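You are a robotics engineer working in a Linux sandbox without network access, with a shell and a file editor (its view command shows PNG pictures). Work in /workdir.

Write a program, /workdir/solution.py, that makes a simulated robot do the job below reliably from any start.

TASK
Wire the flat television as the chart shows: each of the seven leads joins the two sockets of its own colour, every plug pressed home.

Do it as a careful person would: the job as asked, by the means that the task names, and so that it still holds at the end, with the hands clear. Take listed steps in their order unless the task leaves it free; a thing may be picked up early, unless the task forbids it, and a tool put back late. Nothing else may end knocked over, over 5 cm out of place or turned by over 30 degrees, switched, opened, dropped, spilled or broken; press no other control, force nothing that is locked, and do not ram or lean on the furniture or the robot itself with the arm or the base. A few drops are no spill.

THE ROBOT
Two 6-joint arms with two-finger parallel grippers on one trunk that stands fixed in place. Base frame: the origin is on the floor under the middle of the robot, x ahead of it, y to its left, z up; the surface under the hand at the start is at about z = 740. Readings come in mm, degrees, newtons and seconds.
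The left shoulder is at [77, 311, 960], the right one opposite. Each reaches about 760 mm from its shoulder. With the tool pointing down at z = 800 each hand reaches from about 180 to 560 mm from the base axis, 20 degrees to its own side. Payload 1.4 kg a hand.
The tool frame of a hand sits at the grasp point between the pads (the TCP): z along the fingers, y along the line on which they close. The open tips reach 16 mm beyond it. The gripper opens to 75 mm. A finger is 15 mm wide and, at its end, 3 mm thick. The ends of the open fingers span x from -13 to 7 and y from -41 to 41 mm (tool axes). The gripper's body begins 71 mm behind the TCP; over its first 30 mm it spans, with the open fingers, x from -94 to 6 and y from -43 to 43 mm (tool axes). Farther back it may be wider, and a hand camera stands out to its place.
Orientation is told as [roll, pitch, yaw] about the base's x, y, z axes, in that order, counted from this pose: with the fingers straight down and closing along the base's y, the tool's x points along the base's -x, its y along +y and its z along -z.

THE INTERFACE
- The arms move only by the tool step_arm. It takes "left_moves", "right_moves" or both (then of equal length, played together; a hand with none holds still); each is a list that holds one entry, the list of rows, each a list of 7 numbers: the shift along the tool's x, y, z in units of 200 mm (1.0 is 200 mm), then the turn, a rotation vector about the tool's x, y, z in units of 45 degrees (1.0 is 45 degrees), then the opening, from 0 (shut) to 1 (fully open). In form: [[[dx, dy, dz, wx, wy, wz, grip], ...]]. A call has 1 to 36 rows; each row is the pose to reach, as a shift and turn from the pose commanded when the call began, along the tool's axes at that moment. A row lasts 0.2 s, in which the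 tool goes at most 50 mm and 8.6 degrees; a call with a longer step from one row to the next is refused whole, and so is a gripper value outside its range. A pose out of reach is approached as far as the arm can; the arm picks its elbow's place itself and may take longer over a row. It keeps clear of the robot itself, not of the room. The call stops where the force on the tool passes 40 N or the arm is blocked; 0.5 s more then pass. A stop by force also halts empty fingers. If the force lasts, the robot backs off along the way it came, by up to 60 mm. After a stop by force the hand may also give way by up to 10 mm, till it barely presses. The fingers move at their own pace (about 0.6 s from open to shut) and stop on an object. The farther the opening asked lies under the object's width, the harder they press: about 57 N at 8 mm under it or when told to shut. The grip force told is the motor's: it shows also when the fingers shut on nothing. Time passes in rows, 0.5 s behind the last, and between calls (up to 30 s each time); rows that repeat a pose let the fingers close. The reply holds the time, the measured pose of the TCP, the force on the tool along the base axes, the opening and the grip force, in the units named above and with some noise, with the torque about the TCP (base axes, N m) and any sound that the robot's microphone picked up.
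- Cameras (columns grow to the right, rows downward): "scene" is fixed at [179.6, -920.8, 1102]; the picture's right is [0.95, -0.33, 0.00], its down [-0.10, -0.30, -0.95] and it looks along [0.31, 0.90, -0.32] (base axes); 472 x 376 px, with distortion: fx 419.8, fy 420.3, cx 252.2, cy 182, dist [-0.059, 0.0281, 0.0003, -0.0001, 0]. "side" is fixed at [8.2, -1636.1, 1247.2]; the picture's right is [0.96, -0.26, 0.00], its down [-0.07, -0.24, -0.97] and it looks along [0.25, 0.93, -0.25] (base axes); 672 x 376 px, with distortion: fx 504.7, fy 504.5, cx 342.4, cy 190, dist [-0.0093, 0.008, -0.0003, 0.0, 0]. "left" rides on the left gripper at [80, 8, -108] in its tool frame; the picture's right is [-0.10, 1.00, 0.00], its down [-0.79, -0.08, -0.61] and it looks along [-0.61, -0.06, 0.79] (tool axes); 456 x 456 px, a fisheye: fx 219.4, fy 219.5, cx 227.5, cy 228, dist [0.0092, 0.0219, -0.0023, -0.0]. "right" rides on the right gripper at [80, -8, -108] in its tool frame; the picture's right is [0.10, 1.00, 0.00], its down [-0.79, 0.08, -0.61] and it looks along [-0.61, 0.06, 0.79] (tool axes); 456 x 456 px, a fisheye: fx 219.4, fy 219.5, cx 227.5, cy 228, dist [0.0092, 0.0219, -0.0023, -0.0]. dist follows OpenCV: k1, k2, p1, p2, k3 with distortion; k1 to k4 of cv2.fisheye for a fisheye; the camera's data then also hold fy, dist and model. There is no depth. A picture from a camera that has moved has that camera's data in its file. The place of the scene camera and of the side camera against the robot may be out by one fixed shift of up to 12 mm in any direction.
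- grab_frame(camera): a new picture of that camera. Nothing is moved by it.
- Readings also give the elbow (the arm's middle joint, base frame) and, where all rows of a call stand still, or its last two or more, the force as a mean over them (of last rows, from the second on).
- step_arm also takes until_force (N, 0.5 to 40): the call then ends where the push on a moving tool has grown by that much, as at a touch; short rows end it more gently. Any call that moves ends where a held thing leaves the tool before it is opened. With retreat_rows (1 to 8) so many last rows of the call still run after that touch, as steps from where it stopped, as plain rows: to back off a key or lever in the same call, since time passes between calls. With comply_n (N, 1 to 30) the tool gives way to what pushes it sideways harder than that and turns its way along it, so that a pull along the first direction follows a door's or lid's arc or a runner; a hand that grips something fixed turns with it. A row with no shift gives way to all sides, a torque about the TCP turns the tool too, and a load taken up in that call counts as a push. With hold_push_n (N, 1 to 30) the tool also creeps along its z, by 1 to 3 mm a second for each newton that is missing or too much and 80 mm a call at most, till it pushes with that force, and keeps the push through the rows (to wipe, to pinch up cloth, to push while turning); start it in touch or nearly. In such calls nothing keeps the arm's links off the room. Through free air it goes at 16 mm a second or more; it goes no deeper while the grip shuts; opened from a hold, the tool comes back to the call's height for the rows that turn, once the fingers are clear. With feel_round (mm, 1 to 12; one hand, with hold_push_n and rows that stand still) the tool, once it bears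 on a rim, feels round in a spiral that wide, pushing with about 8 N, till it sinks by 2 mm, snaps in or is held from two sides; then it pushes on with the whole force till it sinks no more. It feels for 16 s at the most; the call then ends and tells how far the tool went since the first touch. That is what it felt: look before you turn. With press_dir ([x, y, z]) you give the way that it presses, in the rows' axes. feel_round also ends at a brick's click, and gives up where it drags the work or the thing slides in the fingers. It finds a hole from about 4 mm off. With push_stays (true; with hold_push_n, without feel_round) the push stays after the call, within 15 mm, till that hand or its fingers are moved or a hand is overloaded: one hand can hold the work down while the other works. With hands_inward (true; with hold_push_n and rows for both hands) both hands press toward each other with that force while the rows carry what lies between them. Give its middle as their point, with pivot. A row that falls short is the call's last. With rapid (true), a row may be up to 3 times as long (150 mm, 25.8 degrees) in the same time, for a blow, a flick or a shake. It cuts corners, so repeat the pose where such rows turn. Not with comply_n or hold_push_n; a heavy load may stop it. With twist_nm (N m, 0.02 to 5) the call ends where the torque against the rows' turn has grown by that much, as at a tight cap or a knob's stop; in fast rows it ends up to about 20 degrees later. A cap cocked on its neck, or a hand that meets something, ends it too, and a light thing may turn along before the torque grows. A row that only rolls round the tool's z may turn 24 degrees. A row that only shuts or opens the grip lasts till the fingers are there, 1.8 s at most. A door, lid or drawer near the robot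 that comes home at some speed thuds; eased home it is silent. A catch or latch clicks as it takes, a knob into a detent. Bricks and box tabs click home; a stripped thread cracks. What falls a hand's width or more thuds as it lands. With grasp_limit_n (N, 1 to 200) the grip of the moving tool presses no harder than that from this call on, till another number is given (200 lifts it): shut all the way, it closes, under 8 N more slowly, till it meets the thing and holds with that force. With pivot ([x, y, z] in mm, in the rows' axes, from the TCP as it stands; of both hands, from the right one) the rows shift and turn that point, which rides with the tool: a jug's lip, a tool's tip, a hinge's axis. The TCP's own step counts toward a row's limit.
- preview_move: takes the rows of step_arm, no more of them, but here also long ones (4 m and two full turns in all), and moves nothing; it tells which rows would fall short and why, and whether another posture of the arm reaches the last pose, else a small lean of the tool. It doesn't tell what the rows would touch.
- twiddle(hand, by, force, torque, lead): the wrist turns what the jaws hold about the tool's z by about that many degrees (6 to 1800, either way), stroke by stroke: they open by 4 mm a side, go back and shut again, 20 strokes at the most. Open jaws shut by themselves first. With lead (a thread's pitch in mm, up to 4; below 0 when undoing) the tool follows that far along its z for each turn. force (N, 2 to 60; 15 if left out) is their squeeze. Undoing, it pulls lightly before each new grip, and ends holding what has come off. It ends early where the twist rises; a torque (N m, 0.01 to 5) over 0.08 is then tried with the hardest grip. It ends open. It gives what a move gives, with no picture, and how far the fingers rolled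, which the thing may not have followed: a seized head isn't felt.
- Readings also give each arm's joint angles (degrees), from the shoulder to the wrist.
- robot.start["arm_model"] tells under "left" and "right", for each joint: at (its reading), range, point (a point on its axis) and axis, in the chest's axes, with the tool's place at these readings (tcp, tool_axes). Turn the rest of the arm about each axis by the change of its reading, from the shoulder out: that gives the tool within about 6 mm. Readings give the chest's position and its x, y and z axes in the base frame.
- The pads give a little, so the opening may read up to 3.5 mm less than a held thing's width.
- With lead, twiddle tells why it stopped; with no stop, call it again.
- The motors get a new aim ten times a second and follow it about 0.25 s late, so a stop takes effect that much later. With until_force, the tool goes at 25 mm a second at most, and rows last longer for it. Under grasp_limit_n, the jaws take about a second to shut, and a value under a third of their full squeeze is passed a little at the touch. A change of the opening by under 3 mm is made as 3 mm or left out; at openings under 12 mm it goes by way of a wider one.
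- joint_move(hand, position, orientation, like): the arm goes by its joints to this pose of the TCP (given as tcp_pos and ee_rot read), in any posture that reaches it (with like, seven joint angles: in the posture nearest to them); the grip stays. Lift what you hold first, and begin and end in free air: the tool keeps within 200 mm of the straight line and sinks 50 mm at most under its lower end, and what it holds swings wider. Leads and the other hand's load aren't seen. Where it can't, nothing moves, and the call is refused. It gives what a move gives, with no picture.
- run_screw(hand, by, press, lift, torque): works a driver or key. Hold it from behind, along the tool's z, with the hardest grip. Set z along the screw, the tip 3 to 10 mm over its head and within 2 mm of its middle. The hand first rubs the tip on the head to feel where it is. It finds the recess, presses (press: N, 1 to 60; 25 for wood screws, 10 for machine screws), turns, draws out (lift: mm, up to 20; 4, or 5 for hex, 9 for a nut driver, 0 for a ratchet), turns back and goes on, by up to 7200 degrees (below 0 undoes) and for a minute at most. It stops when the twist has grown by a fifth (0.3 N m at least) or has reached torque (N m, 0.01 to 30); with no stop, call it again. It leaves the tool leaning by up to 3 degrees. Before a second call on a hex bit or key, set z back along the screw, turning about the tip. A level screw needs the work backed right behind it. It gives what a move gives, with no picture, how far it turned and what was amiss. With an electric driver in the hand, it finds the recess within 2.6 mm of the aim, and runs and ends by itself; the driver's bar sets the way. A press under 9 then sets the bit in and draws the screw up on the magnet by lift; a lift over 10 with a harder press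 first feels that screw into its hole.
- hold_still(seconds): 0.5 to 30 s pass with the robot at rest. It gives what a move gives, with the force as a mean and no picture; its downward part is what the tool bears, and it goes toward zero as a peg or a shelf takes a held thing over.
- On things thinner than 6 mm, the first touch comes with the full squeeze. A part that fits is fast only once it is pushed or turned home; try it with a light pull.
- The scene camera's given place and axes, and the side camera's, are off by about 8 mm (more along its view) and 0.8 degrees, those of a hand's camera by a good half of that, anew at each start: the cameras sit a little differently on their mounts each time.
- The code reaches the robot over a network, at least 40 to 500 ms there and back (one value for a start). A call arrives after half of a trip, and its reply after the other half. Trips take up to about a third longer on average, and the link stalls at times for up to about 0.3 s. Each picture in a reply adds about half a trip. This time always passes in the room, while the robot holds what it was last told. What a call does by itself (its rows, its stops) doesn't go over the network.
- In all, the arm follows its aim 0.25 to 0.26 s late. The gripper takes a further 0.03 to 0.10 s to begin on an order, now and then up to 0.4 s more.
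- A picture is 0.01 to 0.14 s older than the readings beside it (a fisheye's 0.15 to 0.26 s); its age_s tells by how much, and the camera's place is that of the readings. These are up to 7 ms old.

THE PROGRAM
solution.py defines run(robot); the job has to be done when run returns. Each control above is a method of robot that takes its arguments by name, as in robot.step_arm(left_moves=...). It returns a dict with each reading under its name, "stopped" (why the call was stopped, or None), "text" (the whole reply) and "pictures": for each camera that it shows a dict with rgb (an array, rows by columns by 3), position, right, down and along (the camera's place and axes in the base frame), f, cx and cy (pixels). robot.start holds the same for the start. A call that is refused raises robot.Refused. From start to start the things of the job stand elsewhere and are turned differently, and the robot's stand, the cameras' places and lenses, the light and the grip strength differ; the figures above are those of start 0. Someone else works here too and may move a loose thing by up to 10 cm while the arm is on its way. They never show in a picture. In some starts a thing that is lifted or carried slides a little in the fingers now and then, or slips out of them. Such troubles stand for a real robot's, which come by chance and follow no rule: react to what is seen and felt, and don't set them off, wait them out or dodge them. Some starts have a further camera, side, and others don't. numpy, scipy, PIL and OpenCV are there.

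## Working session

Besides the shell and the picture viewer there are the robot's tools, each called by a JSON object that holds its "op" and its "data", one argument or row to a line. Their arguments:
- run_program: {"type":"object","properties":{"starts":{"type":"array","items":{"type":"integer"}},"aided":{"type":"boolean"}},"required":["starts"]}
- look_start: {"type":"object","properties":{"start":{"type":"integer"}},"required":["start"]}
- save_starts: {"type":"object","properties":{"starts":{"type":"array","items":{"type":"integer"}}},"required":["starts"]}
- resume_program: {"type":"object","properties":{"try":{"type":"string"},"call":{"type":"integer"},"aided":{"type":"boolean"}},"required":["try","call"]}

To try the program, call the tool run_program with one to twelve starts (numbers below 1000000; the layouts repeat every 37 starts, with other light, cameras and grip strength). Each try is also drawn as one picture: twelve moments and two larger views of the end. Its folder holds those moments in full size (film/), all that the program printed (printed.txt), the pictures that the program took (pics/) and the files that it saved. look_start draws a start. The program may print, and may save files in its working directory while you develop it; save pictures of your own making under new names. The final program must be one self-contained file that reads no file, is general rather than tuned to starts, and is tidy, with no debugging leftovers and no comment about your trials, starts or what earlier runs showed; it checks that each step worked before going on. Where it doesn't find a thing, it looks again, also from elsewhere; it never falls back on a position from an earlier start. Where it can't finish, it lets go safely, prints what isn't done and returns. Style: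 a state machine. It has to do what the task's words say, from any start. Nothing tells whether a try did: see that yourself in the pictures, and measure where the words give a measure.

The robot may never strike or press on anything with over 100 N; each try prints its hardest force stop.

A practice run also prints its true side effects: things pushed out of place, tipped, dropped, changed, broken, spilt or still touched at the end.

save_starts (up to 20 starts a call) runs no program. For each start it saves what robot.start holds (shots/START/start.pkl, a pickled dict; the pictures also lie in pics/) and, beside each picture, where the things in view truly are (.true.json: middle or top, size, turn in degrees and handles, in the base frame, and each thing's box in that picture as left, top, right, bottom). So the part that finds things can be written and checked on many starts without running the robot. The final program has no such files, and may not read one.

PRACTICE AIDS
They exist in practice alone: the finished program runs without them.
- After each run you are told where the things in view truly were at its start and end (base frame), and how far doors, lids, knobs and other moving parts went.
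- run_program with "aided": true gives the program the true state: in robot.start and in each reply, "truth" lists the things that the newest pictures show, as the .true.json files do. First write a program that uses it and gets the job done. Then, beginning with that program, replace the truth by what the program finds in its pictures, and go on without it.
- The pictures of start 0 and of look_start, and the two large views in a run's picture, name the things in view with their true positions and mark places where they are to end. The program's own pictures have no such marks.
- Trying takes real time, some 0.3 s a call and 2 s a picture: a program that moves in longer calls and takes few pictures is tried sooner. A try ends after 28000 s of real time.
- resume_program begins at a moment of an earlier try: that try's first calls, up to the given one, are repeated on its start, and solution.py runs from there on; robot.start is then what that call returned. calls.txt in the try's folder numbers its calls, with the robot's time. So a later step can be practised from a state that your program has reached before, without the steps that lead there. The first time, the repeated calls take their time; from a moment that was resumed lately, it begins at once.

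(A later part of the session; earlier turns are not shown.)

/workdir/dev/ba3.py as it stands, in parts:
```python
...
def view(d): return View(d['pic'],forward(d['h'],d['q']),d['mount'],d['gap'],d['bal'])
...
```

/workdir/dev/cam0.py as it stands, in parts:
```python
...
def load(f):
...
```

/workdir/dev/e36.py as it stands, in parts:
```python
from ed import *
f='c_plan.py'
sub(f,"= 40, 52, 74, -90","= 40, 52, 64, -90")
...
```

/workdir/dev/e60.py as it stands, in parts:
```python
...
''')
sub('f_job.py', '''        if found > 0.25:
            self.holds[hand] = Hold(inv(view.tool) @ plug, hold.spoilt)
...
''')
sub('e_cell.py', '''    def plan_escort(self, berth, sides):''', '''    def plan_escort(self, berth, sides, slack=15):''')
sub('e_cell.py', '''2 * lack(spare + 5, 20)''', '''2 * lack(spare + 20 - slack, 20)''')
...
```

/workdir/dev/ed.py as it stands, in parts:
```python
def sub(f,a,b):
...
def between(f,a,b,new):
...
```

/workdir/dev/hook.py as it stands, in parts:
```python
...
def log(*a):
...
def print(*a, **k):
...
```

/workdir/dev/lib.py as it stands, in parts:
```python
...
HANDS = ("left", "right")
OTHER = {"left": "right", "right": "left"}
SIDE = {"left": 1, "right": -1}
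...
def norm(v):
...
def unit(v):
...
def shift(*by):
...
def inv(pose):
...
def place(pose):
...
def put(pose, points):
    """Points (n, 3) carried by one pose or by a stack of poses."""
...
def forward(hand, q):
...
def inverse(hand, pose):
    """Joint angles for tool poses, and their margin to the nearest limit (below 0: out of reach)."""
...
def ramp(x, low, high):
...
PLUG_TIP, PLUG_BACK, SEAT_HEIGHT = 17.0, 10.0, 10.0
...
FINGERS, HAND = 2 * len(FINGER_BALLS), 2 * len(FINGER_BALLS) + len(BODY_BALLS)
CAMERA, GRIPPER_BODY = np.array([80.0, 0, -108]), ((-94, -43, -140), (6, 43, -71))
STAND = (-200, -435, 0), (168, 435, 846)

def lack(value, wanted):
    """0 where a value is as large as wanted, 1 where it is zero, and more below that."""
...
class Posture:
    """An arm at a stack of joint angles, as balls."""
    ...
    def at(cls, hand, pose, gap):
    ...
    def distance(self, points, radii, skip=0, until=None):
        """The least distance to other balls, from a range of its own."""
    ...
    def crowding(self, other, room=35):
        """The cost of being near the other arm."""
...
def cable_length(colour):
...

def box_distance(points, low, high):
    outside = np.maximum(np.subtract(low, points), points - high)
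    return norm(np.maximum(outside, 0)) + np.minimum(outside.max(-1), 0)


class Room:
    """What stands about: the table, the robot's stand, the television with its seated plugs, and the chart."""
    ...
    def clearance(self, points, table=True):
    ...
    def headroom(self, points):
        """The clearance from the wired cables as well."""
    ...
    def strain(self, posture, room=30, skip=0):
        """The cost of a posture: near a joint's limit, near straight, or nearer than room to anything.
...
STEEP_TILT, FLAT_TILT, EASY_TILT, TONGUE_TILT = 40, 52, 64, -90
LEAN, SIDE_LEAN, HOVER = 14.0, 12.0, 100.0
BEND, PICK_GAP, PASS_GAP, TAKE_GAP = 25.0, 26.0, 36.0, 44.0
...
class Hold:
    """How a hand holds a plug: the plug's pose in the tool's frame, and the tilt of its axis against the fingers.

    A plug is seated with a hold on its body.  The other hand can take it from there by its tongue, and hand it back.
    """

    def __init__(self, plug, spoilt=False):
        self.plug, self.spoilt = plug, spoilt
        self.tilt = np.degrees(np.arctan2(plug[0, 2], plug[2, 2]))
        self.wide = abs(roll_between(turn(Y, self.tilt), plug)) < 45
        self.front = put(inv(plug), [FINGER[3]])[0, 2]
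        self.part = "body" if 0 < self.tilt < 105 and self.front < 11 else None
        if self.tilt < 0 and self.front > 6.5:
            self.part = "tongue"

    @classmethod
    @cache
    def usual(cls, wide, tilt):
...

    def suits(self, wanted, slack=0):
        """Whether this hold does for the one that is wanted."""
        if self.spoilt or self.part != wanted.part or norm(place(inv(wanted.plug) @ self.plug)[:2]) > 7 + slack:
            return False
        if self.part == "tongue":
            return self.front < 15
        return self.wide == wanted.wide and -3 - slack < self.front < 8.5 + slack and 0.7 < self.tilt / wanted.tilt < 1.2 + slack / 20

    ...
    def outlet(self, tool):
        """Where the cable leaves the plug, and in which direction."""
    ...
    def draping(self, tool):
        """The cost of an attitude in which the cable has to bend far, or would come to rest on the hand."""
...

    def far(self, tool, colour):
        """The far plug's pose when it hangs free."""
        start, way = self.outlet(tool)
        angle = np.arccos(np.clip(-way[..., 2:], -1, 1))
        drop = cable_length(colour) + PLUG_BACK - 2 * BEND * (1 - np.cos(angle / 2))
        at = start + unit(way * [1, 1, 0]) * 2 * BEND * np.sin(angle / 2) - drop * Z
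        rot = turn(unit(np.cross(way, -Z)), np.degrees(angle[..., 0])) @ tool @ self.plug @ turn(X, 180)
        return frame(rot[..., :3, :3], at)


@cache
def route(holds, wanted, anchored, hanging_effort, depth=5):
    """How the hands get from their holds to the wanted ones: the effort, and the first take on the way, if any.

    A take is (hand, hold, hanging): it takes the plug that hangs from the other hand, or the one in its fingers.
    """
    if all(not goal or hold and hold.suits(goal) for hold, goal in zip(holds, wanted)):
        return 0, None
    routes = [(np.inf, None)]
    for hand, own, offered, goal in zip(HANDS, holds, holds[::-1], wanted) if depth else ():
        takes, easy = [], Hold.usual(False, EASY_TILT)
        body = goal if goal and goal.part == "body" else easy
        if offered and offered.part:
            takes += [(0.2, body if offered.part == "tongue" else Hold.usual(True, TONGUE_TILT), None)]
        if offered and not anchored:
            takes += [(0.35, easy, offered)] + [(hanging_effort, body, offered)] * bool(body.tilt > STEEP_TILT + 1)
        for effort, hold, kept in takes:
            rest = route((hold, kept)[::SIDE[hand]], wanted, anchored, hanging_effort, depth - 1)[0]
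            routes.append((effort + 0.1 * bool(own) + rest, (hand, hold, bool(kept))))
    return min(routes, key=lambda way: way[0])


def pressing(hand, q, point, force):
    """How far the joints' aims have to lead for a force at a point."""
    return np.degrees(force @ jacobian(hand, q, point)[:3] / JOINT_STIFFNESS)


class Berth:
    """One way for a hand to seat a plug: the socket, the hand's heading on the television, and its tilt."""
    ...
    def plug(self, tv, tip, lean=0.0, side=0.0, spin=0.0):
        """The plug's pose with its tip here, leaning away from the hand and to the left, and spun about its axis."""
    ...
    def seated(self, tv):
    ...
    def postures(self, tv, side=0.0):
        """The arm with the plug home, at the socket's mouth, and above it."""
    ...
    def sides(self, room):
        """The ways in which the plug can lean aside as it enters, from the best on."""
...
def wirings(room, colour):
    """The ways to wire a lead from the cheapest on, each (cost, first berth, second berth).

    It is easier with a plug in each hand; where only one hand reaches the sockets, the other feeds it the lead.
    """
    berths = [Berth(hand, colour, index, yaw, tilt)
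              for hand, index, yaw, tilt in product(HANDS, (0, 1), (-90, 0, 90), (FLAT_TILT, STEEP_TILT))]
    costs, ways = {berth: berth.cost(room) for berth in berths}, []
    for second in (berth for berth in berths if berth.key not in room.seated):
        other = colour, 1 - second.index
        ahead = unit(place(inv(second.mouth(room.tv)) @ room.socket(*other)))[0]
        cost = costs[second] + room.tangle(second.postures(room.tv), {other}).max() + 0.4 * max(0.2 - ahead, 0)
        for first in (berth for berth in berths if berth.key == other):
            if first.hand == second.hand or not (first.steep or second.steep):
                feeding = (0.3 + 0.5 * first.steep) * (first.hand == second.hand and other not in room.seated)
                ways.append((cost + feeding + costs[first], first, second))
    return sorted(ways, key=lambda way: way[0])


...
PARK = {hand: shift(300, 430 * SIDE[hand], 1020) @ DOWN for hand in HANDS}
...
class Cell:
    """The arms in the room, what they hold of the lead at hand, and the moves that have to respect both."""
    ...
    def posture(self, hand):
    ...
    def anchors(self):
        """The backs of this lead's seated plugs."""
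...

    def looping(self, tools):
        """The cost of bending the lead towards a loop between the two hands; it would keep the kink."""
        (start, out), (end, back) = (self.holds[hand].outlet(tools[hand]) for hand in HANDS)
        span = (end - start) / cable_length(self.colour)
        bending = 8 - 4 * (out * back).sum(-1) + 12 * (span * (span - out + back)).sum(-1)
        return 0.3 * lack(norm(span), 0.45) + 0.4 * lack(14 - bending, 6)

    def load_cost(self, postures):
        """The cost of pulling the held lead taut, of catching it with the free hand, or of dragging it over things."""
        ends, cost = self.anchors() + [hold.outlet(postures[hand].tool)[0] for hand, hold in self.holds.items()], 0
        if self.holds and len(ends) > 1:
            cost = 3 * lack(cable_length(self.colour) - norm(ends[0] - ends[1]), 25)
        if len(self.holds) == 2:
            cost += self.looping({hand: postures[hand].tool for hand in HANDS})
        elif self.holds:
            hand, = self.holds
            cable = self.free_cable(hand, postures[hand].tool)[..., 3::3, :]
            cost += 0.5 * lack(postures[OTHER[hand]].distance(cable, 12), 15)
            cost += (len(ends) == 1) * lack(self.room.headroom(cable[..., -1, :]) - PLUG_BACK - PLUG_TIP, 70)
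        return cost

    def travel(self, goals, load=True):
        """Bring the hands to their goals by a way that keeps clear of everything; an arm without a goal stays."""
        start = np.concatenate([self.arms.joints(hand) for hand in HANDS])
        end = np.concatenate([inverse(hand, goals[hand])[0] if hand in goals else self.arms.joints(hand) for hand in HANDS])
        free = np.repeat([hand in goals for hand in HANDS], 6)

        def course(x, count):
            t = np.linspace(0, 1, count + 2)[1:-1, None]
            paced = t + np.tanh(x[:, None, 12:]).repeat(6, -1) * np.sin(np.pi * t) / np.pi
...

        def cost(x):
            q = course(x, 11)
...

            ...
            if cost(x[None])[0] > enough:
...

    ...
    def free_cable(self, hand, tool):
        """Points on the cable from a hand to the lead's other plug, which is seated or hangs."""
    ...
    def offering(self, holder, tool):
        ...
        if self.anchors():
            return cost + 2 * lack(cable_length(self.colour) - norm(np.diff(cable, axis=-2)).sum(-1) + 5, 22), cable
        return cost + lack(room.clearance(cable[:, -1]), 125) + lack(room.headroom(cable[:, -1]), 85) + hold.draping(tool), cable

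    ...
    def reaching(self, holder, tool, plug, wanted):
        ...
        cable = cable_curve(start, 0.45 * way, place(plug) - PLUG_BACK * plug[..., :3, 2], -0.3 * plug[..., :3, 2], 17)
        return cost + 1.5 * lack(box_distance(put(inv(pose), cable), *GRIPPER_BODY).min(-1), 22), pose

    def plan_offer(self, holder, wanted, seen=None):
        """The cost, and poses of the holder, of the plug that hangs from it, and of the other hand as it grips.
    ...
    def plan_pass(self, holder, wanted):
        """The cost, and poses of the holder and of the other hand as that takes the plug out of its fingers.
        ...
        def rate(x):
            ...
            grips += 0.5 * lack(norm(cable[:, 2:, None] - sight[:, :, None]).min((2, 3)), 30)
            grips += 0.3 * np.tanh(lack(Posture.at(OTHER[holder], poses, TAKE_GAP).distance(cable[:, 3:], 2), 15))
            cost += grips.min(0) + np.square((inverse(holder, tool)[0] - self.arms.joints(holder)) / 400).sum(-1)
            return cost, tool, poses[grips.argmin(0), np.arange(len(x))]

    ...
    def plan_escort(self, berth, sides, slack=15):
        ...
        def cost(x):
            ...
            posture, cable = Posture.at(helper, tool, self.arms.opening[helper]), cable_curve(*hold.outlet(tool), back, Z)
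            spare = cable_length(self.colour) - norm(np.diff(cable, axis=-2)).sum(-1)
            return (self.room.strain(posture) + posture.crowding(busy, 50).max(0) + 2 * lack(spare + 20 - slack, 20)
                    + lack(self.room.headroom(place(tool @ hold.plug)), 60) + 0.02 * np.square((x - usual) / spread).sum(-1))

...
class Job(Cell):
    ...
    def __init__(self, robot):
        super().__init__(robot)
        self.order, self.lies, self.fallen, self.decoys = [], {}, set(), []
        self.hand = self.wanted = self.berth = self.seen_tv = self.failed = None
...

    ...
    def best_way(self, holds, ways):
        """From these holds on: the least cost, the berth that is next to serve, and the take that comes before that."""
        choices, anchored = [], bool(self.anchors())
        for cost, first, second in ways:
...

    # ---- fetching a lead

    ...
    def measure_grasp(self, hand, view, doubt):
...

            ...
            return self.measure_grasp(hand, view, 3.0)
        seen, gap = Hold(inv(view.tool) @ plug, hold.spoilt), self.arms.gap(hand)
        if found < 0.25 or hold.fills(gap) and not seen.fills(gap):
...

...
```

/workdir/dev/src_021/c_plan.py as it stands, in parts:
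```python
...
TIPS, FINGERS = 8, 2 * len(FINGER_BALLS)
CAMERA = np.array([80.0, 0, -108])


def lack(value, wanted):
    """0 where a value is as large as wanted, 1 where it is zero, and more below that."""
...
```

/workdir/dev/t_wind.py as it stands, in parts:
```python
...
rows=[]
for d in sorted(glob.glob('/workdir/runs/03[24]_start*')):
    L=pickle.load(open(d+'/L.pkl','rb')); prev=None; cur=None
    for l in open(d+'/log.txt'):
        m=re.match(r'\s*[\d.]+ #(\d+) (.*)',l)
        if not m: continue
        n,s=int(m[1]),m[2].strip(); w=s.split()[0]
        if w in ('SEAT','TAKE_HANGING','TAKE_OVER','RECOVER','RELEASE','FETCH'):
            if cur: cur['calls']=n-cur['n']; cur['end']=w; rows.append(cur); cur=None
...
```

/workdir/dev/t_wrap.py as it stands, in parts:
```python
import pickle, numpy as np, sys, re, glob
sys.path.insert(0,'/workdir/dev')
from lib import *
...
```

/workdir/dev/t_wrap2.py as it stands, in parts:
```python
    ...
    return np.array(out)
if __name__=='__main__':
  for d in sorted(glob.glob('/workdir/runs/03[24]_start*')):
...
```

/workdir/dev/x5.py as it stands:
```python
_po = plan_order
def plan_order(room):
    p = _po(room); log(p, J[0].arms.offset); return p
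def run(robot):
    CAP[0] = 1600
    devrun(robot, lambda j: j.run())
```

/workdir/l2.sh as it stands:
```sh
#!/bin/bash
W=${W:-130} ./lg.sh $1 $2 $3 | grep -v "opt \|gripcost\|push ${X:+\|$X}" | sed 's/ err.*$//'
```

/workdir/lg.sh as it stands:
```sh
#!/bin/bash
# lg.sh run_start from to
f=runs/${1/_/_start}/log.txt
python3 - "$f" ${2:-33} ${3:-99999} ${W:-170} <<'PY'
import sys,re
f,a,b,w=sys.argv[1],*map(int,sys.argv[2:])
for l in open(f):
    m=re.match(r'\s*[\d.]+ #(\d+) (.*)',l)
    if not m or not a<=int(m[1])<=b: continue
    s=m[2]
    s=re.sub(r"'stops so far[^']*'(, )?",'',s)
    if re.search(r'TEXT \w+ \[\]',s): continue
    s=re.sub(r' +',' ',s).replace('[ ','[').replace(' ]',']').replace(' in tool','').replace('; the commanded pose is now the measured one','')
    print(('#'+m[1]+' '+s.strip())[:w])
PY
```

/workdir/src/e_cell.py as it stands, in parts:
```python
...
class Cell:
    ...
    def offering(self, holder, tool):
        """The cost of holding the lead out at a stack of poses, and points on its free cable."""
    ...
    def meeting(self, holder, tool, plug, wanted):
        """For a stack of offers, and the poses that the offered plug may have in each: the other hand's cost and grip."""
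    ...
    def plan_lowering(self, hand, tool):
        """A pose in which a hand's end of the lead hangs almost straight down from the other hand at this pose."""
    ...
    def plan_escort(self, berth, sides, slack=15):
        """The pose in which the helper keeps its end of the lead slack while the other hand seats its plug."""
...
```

View /workdir/v/a.png

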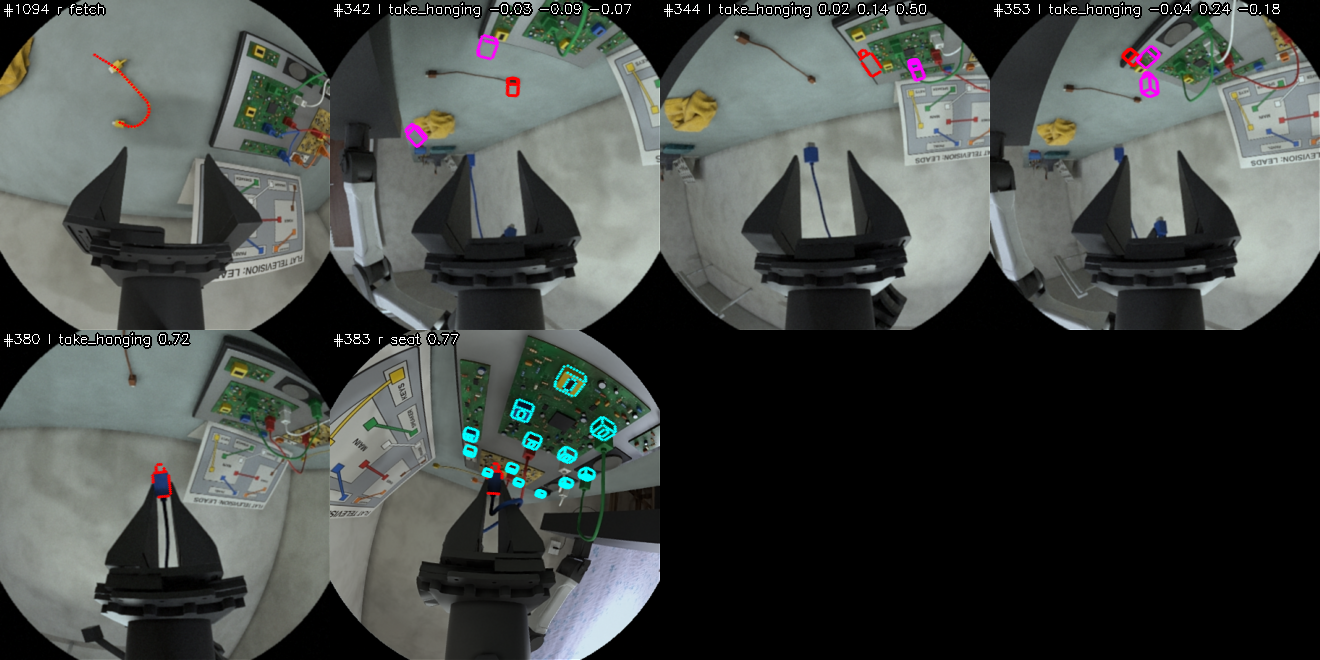

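```bash
cd /workdir && ./l2.sh 034_16 505 563 | cut -c1-100 | grep -v "hands\|lead "|head -24; X="plug [lr]\|hands" ./l2.sh 034_16 889 1040 | cut -c1-130 | grep -v "tip " | head -40; ./l2.sh 034_16 1255 1293 | cut -c1-100 | tail -14;  R=228 S=330 N=4 python dev/lv.py 034_3:1109 034_16:507,535,548,906,1008,1257,1285
```

```text
#505 FETCH blue right ('right', ('blue', 0), 0, False) {}
#527 pick left 1.64 [348. 441. 759.] 98 False
#527 pick left 1.88 [494. 586. 760.] -70 False
#530 plug l 0.42 [5.9 -9.5 58.9] 96 -66 d [1.2 7.2 14.9 2.4 -1.6 23.1]
#530 pick left 1.74 [354. 440. 762.] 98 False
#532 plug l 0.41 [7.1 -0. 31.] 95 -70 d [1.8 7.9 4.1 1.2 1.6 -2.8]
#534 plug l 0.44 [4.2 0.3 19.4] 91 -71 d [1.4 3.1 2.2 3.5 -0.9 -1.]
#536 plug l 0.34 [-0.5 -1.6 18.2] 86 -82 d [0.1 -2.9 -2.5 6.3 3.1 -10.8]
#538 plug l 0.36 [5.9 0.4 12.1] 90 -73 d [0.7 3.4 2. 2. 0.2 -1.6]
#540 plug l 0.37 [6.5 1.1 11.] 91 -74 d [0.7 4.3 3. 0.6 0.2 -3.1]
#542 plug l 0.32 [7.1 1.2 10.8] 90 -74 d [0.7 4.4 3.1 1.8 0.4 -2.6]
#543 grip left 0 gap 12.0 z [355. 438.1 770.1]
#546 plug l 0.50 [8.5 -0.3 12.9] 91 90 d [-0.3 -2.2 4.5 -0.2 4.7 -0.1]
#546 plug l 0.51 [8.8 -0.3 12.2] 91 -90 d [-0.3 -3. 4.9 -0.3 4.7 0.1]
#546 TAKE_OVER blue right -90 ('right', ('blue', 0), 0, False) {'left': (91, -3, 'n')}
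#546 pass 0.11 [249. -15. 1101.] [-78. 33. -66.] [69. 61. -106.]
#548 plug l 0.47 [9. -0.1 11.6] 91 -89 d [-0.1 -0.5 0.2 -0.5 4.2 0.9]
#560 grip right 0 gap 0.0 z [234.4 -28.7 1077.7]
#561 grip right 26.0 gap 26.0 z [233.7 -27.7 1079.3]
#562 SETBACK the plug is not well between the fingers
#562 RECOVER blue right {'left': (91, -3, 'n')}
#563 TAKE_OVER blue right -90 ('left', ('blue', 1), -90, False) {'left': (91, -3, 'n')}
#563 pass 0.09 [242. -26. 1100.] [-98. 44. -72.] [52. 49. -110.]
#889 rise lag [5.9 6.5]
#889 TAKE_OVER brown left 40 ('left', ('brown', 1), -90, True) {'right': (-91, 10, 'n')}
#889 pass 0.40 [431. 250. 920.] [92. 66. 122.] [-49. 83. 51.]
#901 grip left 0 gap 12.5 z [412.3 263.6 925.5]
#902 grip right 26.0 gap 25.7 z [430.8 248.8 923.8]
#904 TAKE_OVER brown right -90 ('left', ('brown', 1), -90, True) {'left': (51, 3, 'n')}
#904 pass 0.20 [400. 317. 952.] [-56. 78. -167.] [32. 102. 51.]
#905 TEXT step_arm ['heard: pop']
#918 grip right 0 gap 10.9 z [403.8 283.5 960.7]
#919 grip left 26.0 gap 17.9 z [399.8 313.7 950.7]
#921 TAKE_OVER brown left 40 ('left', ('brown', 1), -90, True) {'right': (-89, 13, 'w')}
#921 pass 0.01 [373. 320. 927.] [45. 91. 69.] [-42. 67. -177.]
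#938 grip left 0 gap 12.7 z [355.4 346.2 895.2]
#939 grip right 26.0 gap 25.7 z [370.2 320.2 909.8]
#941 TAKE_OVER brown right -90 ('left', ('brown', 1), -90, True) {'left': (51, 0, 'n')}
#941 pass 0.00 [368. 297. 927.] [-55. 73. 171.] [38. 82. 56.]
#955 grip right 0 gap 11.2 z [380.4 270.3 937.2]
#956 grip left 26.0 gap 25.5 z [367.3 297.1 920.6]
#958 TAKE_OVER brown left 40 ('left', ('brown', 1), -90, True) {'right': (-89, 14, 'w')}
#958 pass 0.00 [379. 285. 953.] [37. 85. 59.] [-53. 79. 175.]
#972 grip left 0 gap 12.2 z [368.5 307.8 933.7]
#973 grip right 26.0 gap 25.7 z [379.6 282.7 955.1]
#975 SEAT brown left ('left', ('brown', 1), -90, True) {'left': (40, 0, 'n')}
#984 ENTER [-5. -2.6 0.5] (14.0, 12.0) [0.3 0.1 -2.6] True
#986 TEXT step_arm ['heard: snap']
#987 PRESS True
#987 RELEASE brown left ('left', ('brown', 1), -90, True) {'left': (40, 0, 'n')}
#988 grip left 26 gap 26.0 z [270.8 309.4 803.3]
#990 rise lag [6.8 7.]
#990 INSPECT None left ('left', ('brown', 1), -90, True) {}
#1002 UNPLUG brown left ('left', ('brown', 1), -90, True) {}
#1010 grip left 0 gap 12.5 z [275.6 307. 798.1]
#1017 grip left 32 gap 32.2 z [274. 306.9 799.]
#1018 SETBACK the plug does not come out
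#1018 RECOVER brown left {}
#1020 UNPLUG brown left ('left', ('brown', 1), -90, True) {}
#1028 grip left 0 gap 12.2 z [276.3 306.9 798.4]
#1034 TEXT step_arm ['heard: pop']
#1035 grip left 32 gap 31.7 z [287.5 308. 804.7]
#1036 SETBACK the plug does not come out
#1277 pick left 2.20 [515. 596. 760.] -60 False
#1280 lead blue 0.95 [379.6 448.9 744.] [460.6 485.4 744.]
#1280 plug l 0.34 [10.7 11.2 50.5] 110 -28 d [-5.7 15.3 6.1 -20.3 8.8 66.]
#1280 pick left 1.31 [382. 449. 759.] 87 False
#1282 plug l 0.24 [-17.1 -7.6 76.4] 81 80 d [7.2 -39. -21.2 6. 6.3 -9.1]
#1284 plug l 0.28 [-8.7 3.5 41.9] 81 87 d [-3.4 -18.4 -11.3 6.4 -13.9 -3.1]
#1286 plug l 0.18 [-6.3 6. 32.7] 81 88 d [-3.8 -11.5 -9.2 6.9 -2.7 -1.6]
#1288 plug l 0.22 [2.3 7.8 8.9] 94 -88 d [-6.1 12.4 -1.6 -7. 3. 2.5]
#1290 plug l 0.22 [2.5 7.7 8.5] 94 -88 d [-6.3 12.5 -1.2 -7. 2.5 2.4]
#1292 plug l 0.21 [3.3 7.7 6.9] 94 -87 d [-6.7 14. -0.5 -6.5 3. 2.9]
#1292 SETBACK the fingers do not get round the plug
#1292 RECOVER blue left {}
#1293 rise lag [24.8 24.7]
#1293 FETCH blue left ('left', ('blue', 0), 0, False) {}
```

View /workdir/v/a.png

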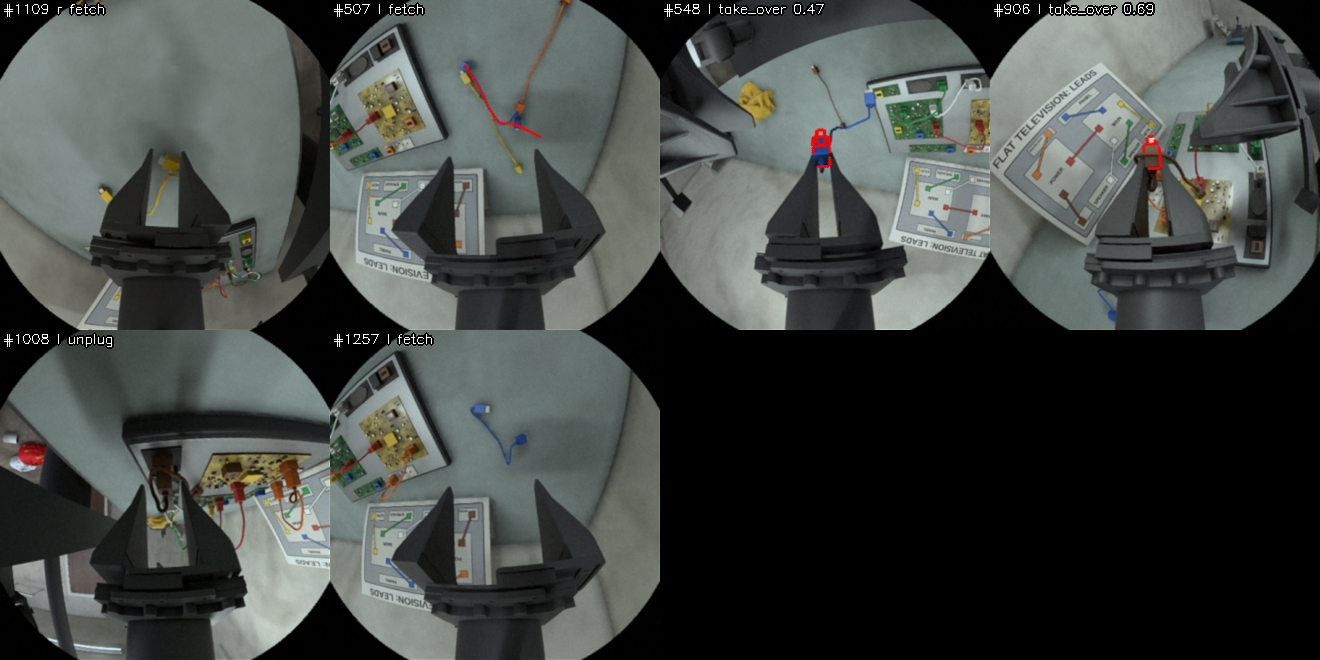

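```bash
cd /workdir && rm -rf dev/src_034 && cp -r src dev/src_034 && cd dev && cat > e61.py <<'EOF'
from ed import *
# ---- holds and routes
sub('c_plan.py', '''    A plug is seated with a hold on its body.  The other hand can take it from there by its tongue, and hand it back.
    """

    def __init__(self, plug, spoilt=False):
        self.plug, self.spoilt = plug, spoilt
''', '''    A plug is seated with a hold on its body.  The other hand can take it from there by its tongue, and hand it back.
    A hold may prove unfit to "seat" the plug, to "pass" it on, or to "hang" the lead from.
    """

    def __init__(self, plug, unfit=()):
        self.plug, self.unfit = plug, unfit
''')
sub('c_plan.py', '''    def suits(self, wanted, slack=0):
        """Whether this hold does for the one that is wanted."""
        if self.spoilt or self.part''', '''    def unfit_to(self, *uses):
        return Hold(self.plug, self.unfit + uses)

    def suits(self, wanted, slack=0):
        """Whether this hold does for the one that is wanted."""
        if "seat" in self.unfit or self.part''')
sub('c_plan.py', '''    def far(self, tool, colour):''', '''    def winding(self, tool, end):
        """The cost of the cable's other end lying behind the fingers, so that it might wind round one (0 to 1)."""
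        x, _, z = np.moveaxis(unit(put(inv(tool), end[..., None, :])[..., 0, :] - place(self.plug)), -1, 0)
        x = x * np.sign(self.tilt)
        behind = np.clip(np.arctan2(z, x), -np.pi / 2, 0.17)
        return np.square(ramp(x * np.cos(behind) + z * np.sin(behind), 0.62, 1))

    def far(self, tool, colour):''')
between('c_plan.py', '''@cache
def route(''', '''def pressing(''', '''@cache
def route(holds, goals, kinked, depth=5):
    """How the hands get from their holds to seating the plugs: the effort, and the take that comes first, if any.

    A goal is the hand and the hold that seat a plug.  A take is (hand, hold, hanging): that hand takes the plug that
    hangs from the other hand, or the one in its fingers.
    """
    if not goals:
        return 0, None
    routes, loose, easy = [(np.inf, None)], len(goals) == 2, Hold.usual(False, EASY_TILT)
    for hand, own, offered in zip(HANDS, holds, holds[::-1]):
        takes, body = [], dict(goals[::-1]).get(hand, easy)
        hangs = loose and offered and "hang" not in offered.unfit
        if hand == goals[0][0] and own and own.suits(body) and (hangs or not loose):
            routes.append((route((None, offered)[::SIDE[hand]], goals[1:], kinked, 2)[0], None))
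        if offered and offered.part and "pass" not in offered.unfit:
            takes.append((0.2 if loose else 0.25, body if offered.part == "tongue" else Hold.usual(True, TONGUE_TILT), None))
        if hangs:
            takes.append((0.35 + 0.3 * kinked, easy, offered))
        if hangs and body.tilt > STEEP_TILT + 1:
            takes.append((0.4 + 0.9 * kinked, body, offered))
        for effort, hold, kept in takes if depth else ():
            rest = route((hold, kept)[::SIDE[hand]], goals, kinked, depth - 1)[0]
            routes.append((effort + 0.15 * bool(own) + rest, (hand, hold, bool(kept))))
    return min(routes, key=lambda way: way[0])


''')
sub('c_plan.py', '''feeding = (0.3 + 0.5 * first.steep)''', '''feeding = (0.15 + 0.5 * first.steep)''')
sub('c_plan.py', '''CAMERA, GRIPPER_BODY = np.array([80.0, 0, -108]), ((-94, -43, -140), (6, 43, -71))
''', '''CAMERA = np.array([80.0, 0, -108])
# Where a hanging lead would meet the fingers' roots or the gripper's body, or pass on the wrong side of them.
BEHIND_FINGERS = (-94, -300, -400), (300, 300, -71)
''')
# ---- cell
between('e_cell.py', '''    def load_cost(self, postures):''', '''    def travel(''', '''    def load_cost(self, postures):
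        """The cost of pulling the held lead taut, of catching it with a hand, or of dragging it over things."""
        tools = {hand: postures[hand].tool for hand in self.holds}
        ends, cost = [self.holds[hand].outlet(tool)[0] for hand, tool in tools.items()] + self.anchors(), 0
        if tools and len(ends) > 1:
            cost = 3 * lack(self.length() - norm(ends[0] - ends[1]), 25)
        if len(tools) == 2:
            cost += self.looping(tools)
            cost += 2 * sum(self.holds[hand].winding(tools[hand], end) for hand, end in zip(tools, ends[::-1]))
        elif tools:
            (hand, tool), = tools.items()
            cable = self.free_cable(hand, tool)[..., 3::3, :]
            cost += 2 * self.holds[hand].winding(tool, cable[..., -1, :])
            cost += 0.5 * lack(postures[OTHER[hand]].distance(cable, 12), 15)
            cost += (len(ends) == 1) * lack(self.room.headroom(cable[..., -1, :]) - PLUG_BACK - PLUG_TIP, 70)
        return cost

''')
sub('e_cell.py', '''    def looping(self, tools):''', '''    def length(self):
        """The cable's free length, which is less while it is wound round a finger."""
        return cable_length(self.colour) - 45 * any("hang" in hold.unfit for hold in self.holds.values())

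    def looping(self, tools):''')
sub('e_cell.py', '''            return cost + 2 * lack(cable_length(self.colour) - norm(np.diff(cable, axis=-2)).sum(-1) + 5, 22), cable
''', '''            return cost + 2 * lack(self.length() - curve_length(cable) + 5, 22) + hold.winding(tool, cable[:, -1]), cable
''')
sub('c_plan.py', '''def box_distance(''', '''def curve_length(points):
    return norm(np.diff(points, axis=-2)).sum(-1)


def box_distance(''')
sub('e_cell.py', '''*GRIPPER_BODY).min(-1), 22), pose''', '''*BEHIND_FINGERS).min(-1), 22), pose''')
sub('e_cell.py', '''            grips += 0.3 * np.tanh(lack(Posture.at(OTHER[holder], poses, TAKE_GAP).distance(cable[:, 3:], 2), 15))
''', '''            grips += 0.3 * np.tanh(lack(Posture.at(OTHER[holder], poses, TAKE_GAP).distance(cable[:, 3:], 2), 15))
            grips += 1.5 * wanted.winding(poses, cable[:, -1])
''')
sub('e_cell.py', '''            spare = cable_length(self.colour) - norm(np.diff(cable, axis=-2)).sum(-1)
            return (self.room.strain(posture) + posture.crowding(busy, 50).max(0) + 2 * lack(spare + 20 - slack, 20)
''', '''            spare = self.length() - curve_length(cable)
            return (self.room.strain(posture) + posture.crowding(busy, 50).max(0) + 2 * lack(spare + 20 - slack, 20)
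                    + hold.winding(tool, back) + berth.hold.winding(busy.tool, cable[:, 0]).max(0)
''')
# ---- job
between('f_job.py', '''        choices, anchored = [], bool(self.anchors())''', '''    # ---- fetching a lead''', '''        choices = []
        for cost, *berths in ways:
            berths = [berth for berth in berths if berth.key not in self.room.seated]
            goals = tuple((berth.hand, berth.hold) for berth in berths)
            effort, take = route(tuple(map(holds.get, HANDS)), goals, self.colour in self.kinked)
            choices.append((cost + effort, berths[0], take))
        return min(choices, key=lambda choice: choice[0])

''')
sub('f_job.py', '''self.order, self.lies, self.fallen, self.decoys = [], {}, set(), []''', '''self.order, self.lies, self.decoys, self.fallen, self.kinked = [], {}, [], set(), set()''')
sub('f_job.py', '''Hold(inv(view.tool) @ plug, hold.spoilt)''', '''Hold(inv(view.tool) @ plug, hold.unfit)''')
EOF
python e61.py && cd .. && ./build.sh dev/x5.py && cd dev && cat > t_pass.py <<'EOF'
import pickle, numpy as np, sys, re, glob, importlib
sys.path.insert(0,'/workdir/dev')
from lib import *
np.set_printoptions(precision=1, suppress=True, linewidth=200)
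class A:
    def __init__(s): s.q={h:inverse(h,PARK[h])[0] for h in HANDS}; s.opening={h:12 for h in HANDS}
    def joints(s,h): return s.q[h]
    def tool(s,h): return forward(h,s.q[h])
    def sweep(s,st):
        s.path={h:np.vstack([s.q[h],*st.get(h,[s.q[h]])]) for h in HANDS}
        for h in st: s.q[h]=st[h][-1]
def dense(Q):
    t=np.linspace(0,len(Q)-1,30); return np.array([np.interp(t,np.arange(len(Q)),Q[:,j]) for j in range(6)]).T
def worst(c):
    T={h:forward(h,dense(c.arms.path[h])) for h in HANDS}; out={}
    for h,hold in c.holds.items():
        end=c.holds[OTHER[h]].outlet(T[OTHER[h]])[0] if len(c.holds)==2 else c.free_cable(h,T[h])[:,-1]
        out[h[0]]=round(float(hold.winding(T[h],end).max()),1)
    return out
def events(d):
    L=pickle.load(open(d+'/L.pkl','rb')); seated=set(); ev=[]
    for l in open(d+'/log.txt'):
        m=re.match(r'\s*[\d.]+ #(\d+) (.*)',l)
        if not m: continue
        n,s=int(m[1]),m[2].strip(); w=s.split()
        if w[0] in ('SEAT','TAKE_HANGING','TAKE_OVER','RELEASE'):
            b=eval(s[s.index('('):s.index('{')]); H=eval(s[s.index('{'):])
            if w[0]=='RELEASE': seated.add(b[1])
            ev.append(dict(kind=w[0],n=n,colour=w[1],hand=w[2],tilt=int(w[3]) if w[0][0]=='T' else None,b=b,H=H,seated=set(seated),
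                           q={h:inverse(h,[r for r in L if r['n']<=n and r['h']==h][-1]['tool'])[0] for h in HANDS},tv=L[-1]['tv']))
        if w[0]=='pass': ev[-1]['old']=float(w[1])
        if w[0]=='offer': ev[-1].setdefault('old',float(w[1]))
    return ev
def cell(e):
    c=Cell.__new__(Cell); c.arms=A(); c.room=Room(); c.room.tv=e['tv']; c.room.seated=e['seated']; c.colour=e['colour']
    c.holds={h:Hold.usual(v[2]=='w',v[0]) for h,v in e['H'].items()}
    for h in c.holds: c.arms.q[h]=e['q'][h]
    return c
if __name__=='__main__':
  tot=[]
  for d in sys.argv[1:]:
    ev=events('/workdir/runs/'+d.replace('_','_start'))
    for e,nx in zip(ev,ev[1:]):
        if e['kind']!='TAKE_OVER' or len(e['H'])!=1 or e['hand'] not in nx['H']: continue
        c=cell(e); h=e['hand']; g=OTHER[h]; wanted=Hold.usual(nx['H'][h][2]=='w',e['tilt'])
        cost,tool,grip=c.plan_pass(g,wanted); c.travel({g:tool,h:grip@shift(0,0,-55)}); w1=worst(c)
        c.arms.q[h]=inverse(h,grip)[0]; c.holds={h:wanted}; b=nx['b']
        if nx['kind']=='SEAT':
            berth=Berth(b[0],*b[1],b[2],wanted.tilt); c.travel({h:berth.plug(c.room.tv,HOVER*Z,LEAN,berth.sides(c.room)[0])@inv(wanted.plug),g:PARK[g]})
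        elif nx['kind']=='TAKE_HANGING': c.travel({h:c.plan_offer(h,Hold.usual(False,nx['tilt']))[1],g:PARK[g]})
        else: c.arms.sweep({})
        w2=worst(c); tot.append((e['old'],cost))
        if cost>e['old']+0.3 or max(*w1.values(),*w2.values())>0.45: print(d,e['n'],e['colour'],'anch' if c.anchors() else 'free',list(e['H'].values())[0],'->',e['tilt'],'cost',e['old'],round(cost,2),w1,nx['kind'][:6],w2,flush=True)
  print(len(tot),np.mean(tot,0).tolist())
EOF
(python t_pass.py 034_3 034_16 034_17 > /tmp/a.txt &  python t_pass.py 034_0 034_9 034_14 034_11 > /tmp/b.txt; wait); cat /tmp/a.txt /tmp/b.txt
```

```text
034_3 562 brown free (60, 3, 'n') -> -90 cost 0.24 0.29 {'l': 0.8} TAKE_H {'r': 0.0}
034_3 701 yellow anch (-85, 12, 'n') -> 52 cost 0.14 0.2 {'l': 0.8} SEAT {'r': 0.0}
034_16 162 white anch (48, 1, 'n') -> -90 cost 0.07 0.07 {'l': 0.8} TAKE_O {'r': 0.0}
034_16 889 brown anch (-91, 10, 'n') -> 40 cost 0.4 0.55 {'r': 1.0} TAKE_O {'l': 0.0}
034_17 735 brown anch (-85, 14, 'n') -> 52 cost 0.27 0.29 {'r': 1.0} SEAT {'l': 0.0}
34 [0.16499999999999998, 0.17813367208405256]
034_0 634 orange anch (-90, 11, 'w') -> 52 cost 0.07 0.05 {'r': 0.7} SEAT {'l': 0.0}
034_9 66 blue free (64, 3, 'n') -> -90 cost 0.26 0.25 {'r': 0.5} TAKE_O {'l': 0.0}
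034_9 233 orange anch (-90, 11, 'w') -> 52 cost 0.12 0.61 {'r': 0.0} SEAT {'l': 0.0}
034_14 336 green anch (-82, 13, 'n') -> 52 cost 0.12 0.24 {'l': 1.0} SEAT {'r': 0.0}
034_14 756 orange anch (-90, 10, 'w') -> 52 cost 0.09 0.08 {'r': 0.6} SEAT {'l': 0.0}
034_11 210 orange anch (-90, 10, 'w') -> 52 cost 0.15 0.51 {'r': 0.0} SEAT {'l': 0.0}
034_11 504 green anch (-83, 15, 'n') -> 52 cost 0.12 0.21 {'l': 0.5} SEAT {'r': 0.0}
034_11 592 yellow anch (-81, 12, 'n') -> 52 cost 0.12 0.15 {'l': 0.9} TAKE_O {'r': 0.0}
45 [0.17288888888888893, 0.18620244465449812]
```

```bash
cd /workdir/dev && cat > e62.py <<'EOF'
from ed import *
between('e_cell.py', '''    def offering(self, holder, tool):''', '''    def meeting(''', '''    def offering(self, holder, tool):
        """The cost of going to a stack of poses and holding the lead out there, and points on its free cable."""
        room, hold, posture, cable = self.room, self.holds[holder], Posture.at(holder, tool, 8), self.free_cable(holder, tool)
        way = forward(holder, np.linspace(posture.q, self.arms.joints(holder), 4, endpoint=False))
        cost = room.strain(posture) + room.strain(Posture.at(holder, tool @ shift(0, 0, -45), 26))
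        cost += 0.3 * lack(posture.distance(cable[:, 4:], 2), 15)
        cost += 0.8 * hold.winding(way, next(iter(self.anchors()), place(way) - 200 * Z)).max(0)
        if self.anchors():
            return cost + 2 * lack(self.length() - curve_length(cable) + 5, 22), cable
        return cost + lack(room.clearance(cable[:, -1]), 125) + lack(room.headroom(cable[:, -1]), 85) + hold.draping(tool), cable

''')
EOF
python e62.py && cd .. && ./build.sh dev/x5.py && cd dev && (python t_pass.py 034_3 034_16 034_17 > /tmp/a.txt &  python t_pass.py 034_0 034_9 034_14 034_11 > /tmp/b.txt; wait); cat /tmp/a.txt /tmp/b.txt
cat > t_th.py <<'EOF'
from t_pass import *
tot=[]
for d in sys.argv[1:]:
    ev=events('/workdir/runs/'+d.replace('_','_start'))
    for e,nx in zip(ev,ev[1:]):
        if e['kind']!='TAKE_HANGING' or e['hand'] not in nx['H'] or 'old' not in e: continue
        c=cell(e); h=e['hand']; g=OTHER[h]; wanted=Hold.usual(nx['H'][h][2]=='w',e['tilt'])
        cost,tool,plug,grip=c.plan_offer(g,wanted); w0={}
        if h in c.holds:
            c.travel({g:tool,h:c.plan_lowering(h,tool)}); w0=worst(c); del c.holds[h]
        c.travel({g:tool,h:grip@shift(0,0,-55)}); w1=worst(c)
        c.arms.q[h]=inverse(h,grip)[0]; c.holds[h]=wanted; b=nx['b']; w2={}; esc=0
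        if nx['kind']=='SEAT':
            berth=Berth(b[0],*b[1],b[2],FLAT_TILT); sides=berth.sides(c.room)
            c.travel({b[0]:berth.plug(c.room.tv,HOVER*Z,LEAN,sides[0])@inv(c.holds[b[0]].plug),OTHER[b[0]]:c.plan_escort(berth,sides)}); w2=worst(c)
        tot.append((e['old'],cost))
        if cost>e['old']+0.3 or max([*w0.values(),*w1.values(),*w2.values()])>0.45: print(d,e['n'],e['colour'],e['H'],'->',e['tilt'],'cost',e['old'],round(cost,2),w0,w1,b[0][0],b[2],w2,flush=True)
print(len(tot),np.mean(tot,0).tolist())
EOF
(python t_th.py 034_3 034_16 034_17 034_5 > /tmp/a.txt &  python t_th.py 034_0 034_9 034_14 034_11 > /tmp/b.txt; wait); cat /tmp/a.txt /tmp/b.txt
```

```text
034_3 562 brown free (60, 3, 'n') -> -90 cost 0.24 0.64 {'l': 0.8} TAKE_H {'r': 0.0}
034_3 701 yellow anch (-85, 12, 'n') -> 52 cost 0.14 0.2 {'l': 0.8} SEAT {'r': 0.0}
034_16 162 white anch (48, 1, 'n') -> -90 cost 0.07 0.19 {'l': 0.8} TAKE_O {'r': 0.0}
034_16 889 brown anch (-91, 10, 'n') -> 40 cost 0.4 0.36 {'r': 0.8} TAKE_O {'l': 0.0}
034_16 904 brown anch (51, 3, 'n') -> -90 cost 0.2 0.58 {'l': 0.9} TAKE_O {'r': 0.0}
034_17 735 brown anch (-85, 14, 'n') -> 52 cost 0.27 0.3 {'r': 0.9} SEAT {'l': 0.0}
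34 [0.16499999999999998, 0.19743074815354777]
034_0 634 orange anch (-90, 11, 'w') -> 52 cost 0.07 0.38 {'r': 0.7} SEAT {'l': 0.0}
034_9 66 blue free (64, 3, 'n') -> -90 cost 0.26 0.42 {'r': 0.5} TAKE_O {'l': 0.0}
034_9 233 orange anch (-90, 11, 'w') -> 52 cost 0.12 0.61 {'r': 0.0} SEAT {'l': 0.0}
034_14 336 green anch (-82, 13, 'n') -> 52 cost 0.12 0.24 {'l': 1.0} SEAT {'r': 0.0}
034_11 210 orange anch (-90, 10, 'w') -> 52 cost 0.15 0.52 {'r': 0.0} SEAT {'l': 0.0}
034_11 504 green anch (-83, 15, 'n') -> 52 cost 0.12 0.25 {'l': 0.6} SEAT {'r': 0.0}
034_11 592 yellow anch (-81, 12, 'n') -> 52 cost 0.12 0.14 {'l': 0.9} TAKE_O {'r': 0.0}
45 [0.17288888888888893, 0.20033007106772993]
034_16 365 blue {'right': (55, 3, 'n')} -> 52 cost 0.48 0.84 {} {'r': 0.6} r 90 {'r': 0.0, 'l': 0.0}
034_17 109 blue {'right': (53, 3, 'n')} -> 52 cost 0.51 0.74 {} {'r': 0.9} l 0 {'r': 0.0, 'l': 0.0}
034_17 631 red {'right': (59, 4, 'w')} -> 52 cost 0.54 0.8 {} {'r': 0.5} l -90 {'r': 0.0, 'l': 0.0}
34 [0.4879411764705882, 0.5128096322997875]
034_0 344 green {'right': (-91, 13, 'w'), 'left': (49, 2, 'n')} -> 52 cost 0.43 0.54 {'r': 0.0, 'l': 0.9} {'r': 0.0} l -90 {'r': 0.0, 'l': 0.0}
034_0 801 brown {'right': (109, 0, 'n'), 'left': (53, 2, 'n')} -> 52 cost 0.58 0.9 {'r': 0.6, 'l': 0.0} {'l': 0.0} r 90 {'l': 0.0, 'r': 0.0}
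034_9 306 red {'right': (60, 3, 'w')} -> 52 cost 0.44 0.86 {} {'r': 0.6} r 0 {'r': 0.0, 'l': 0.0}
41 [0.45341463414634153, 0.5035357255418647]
```

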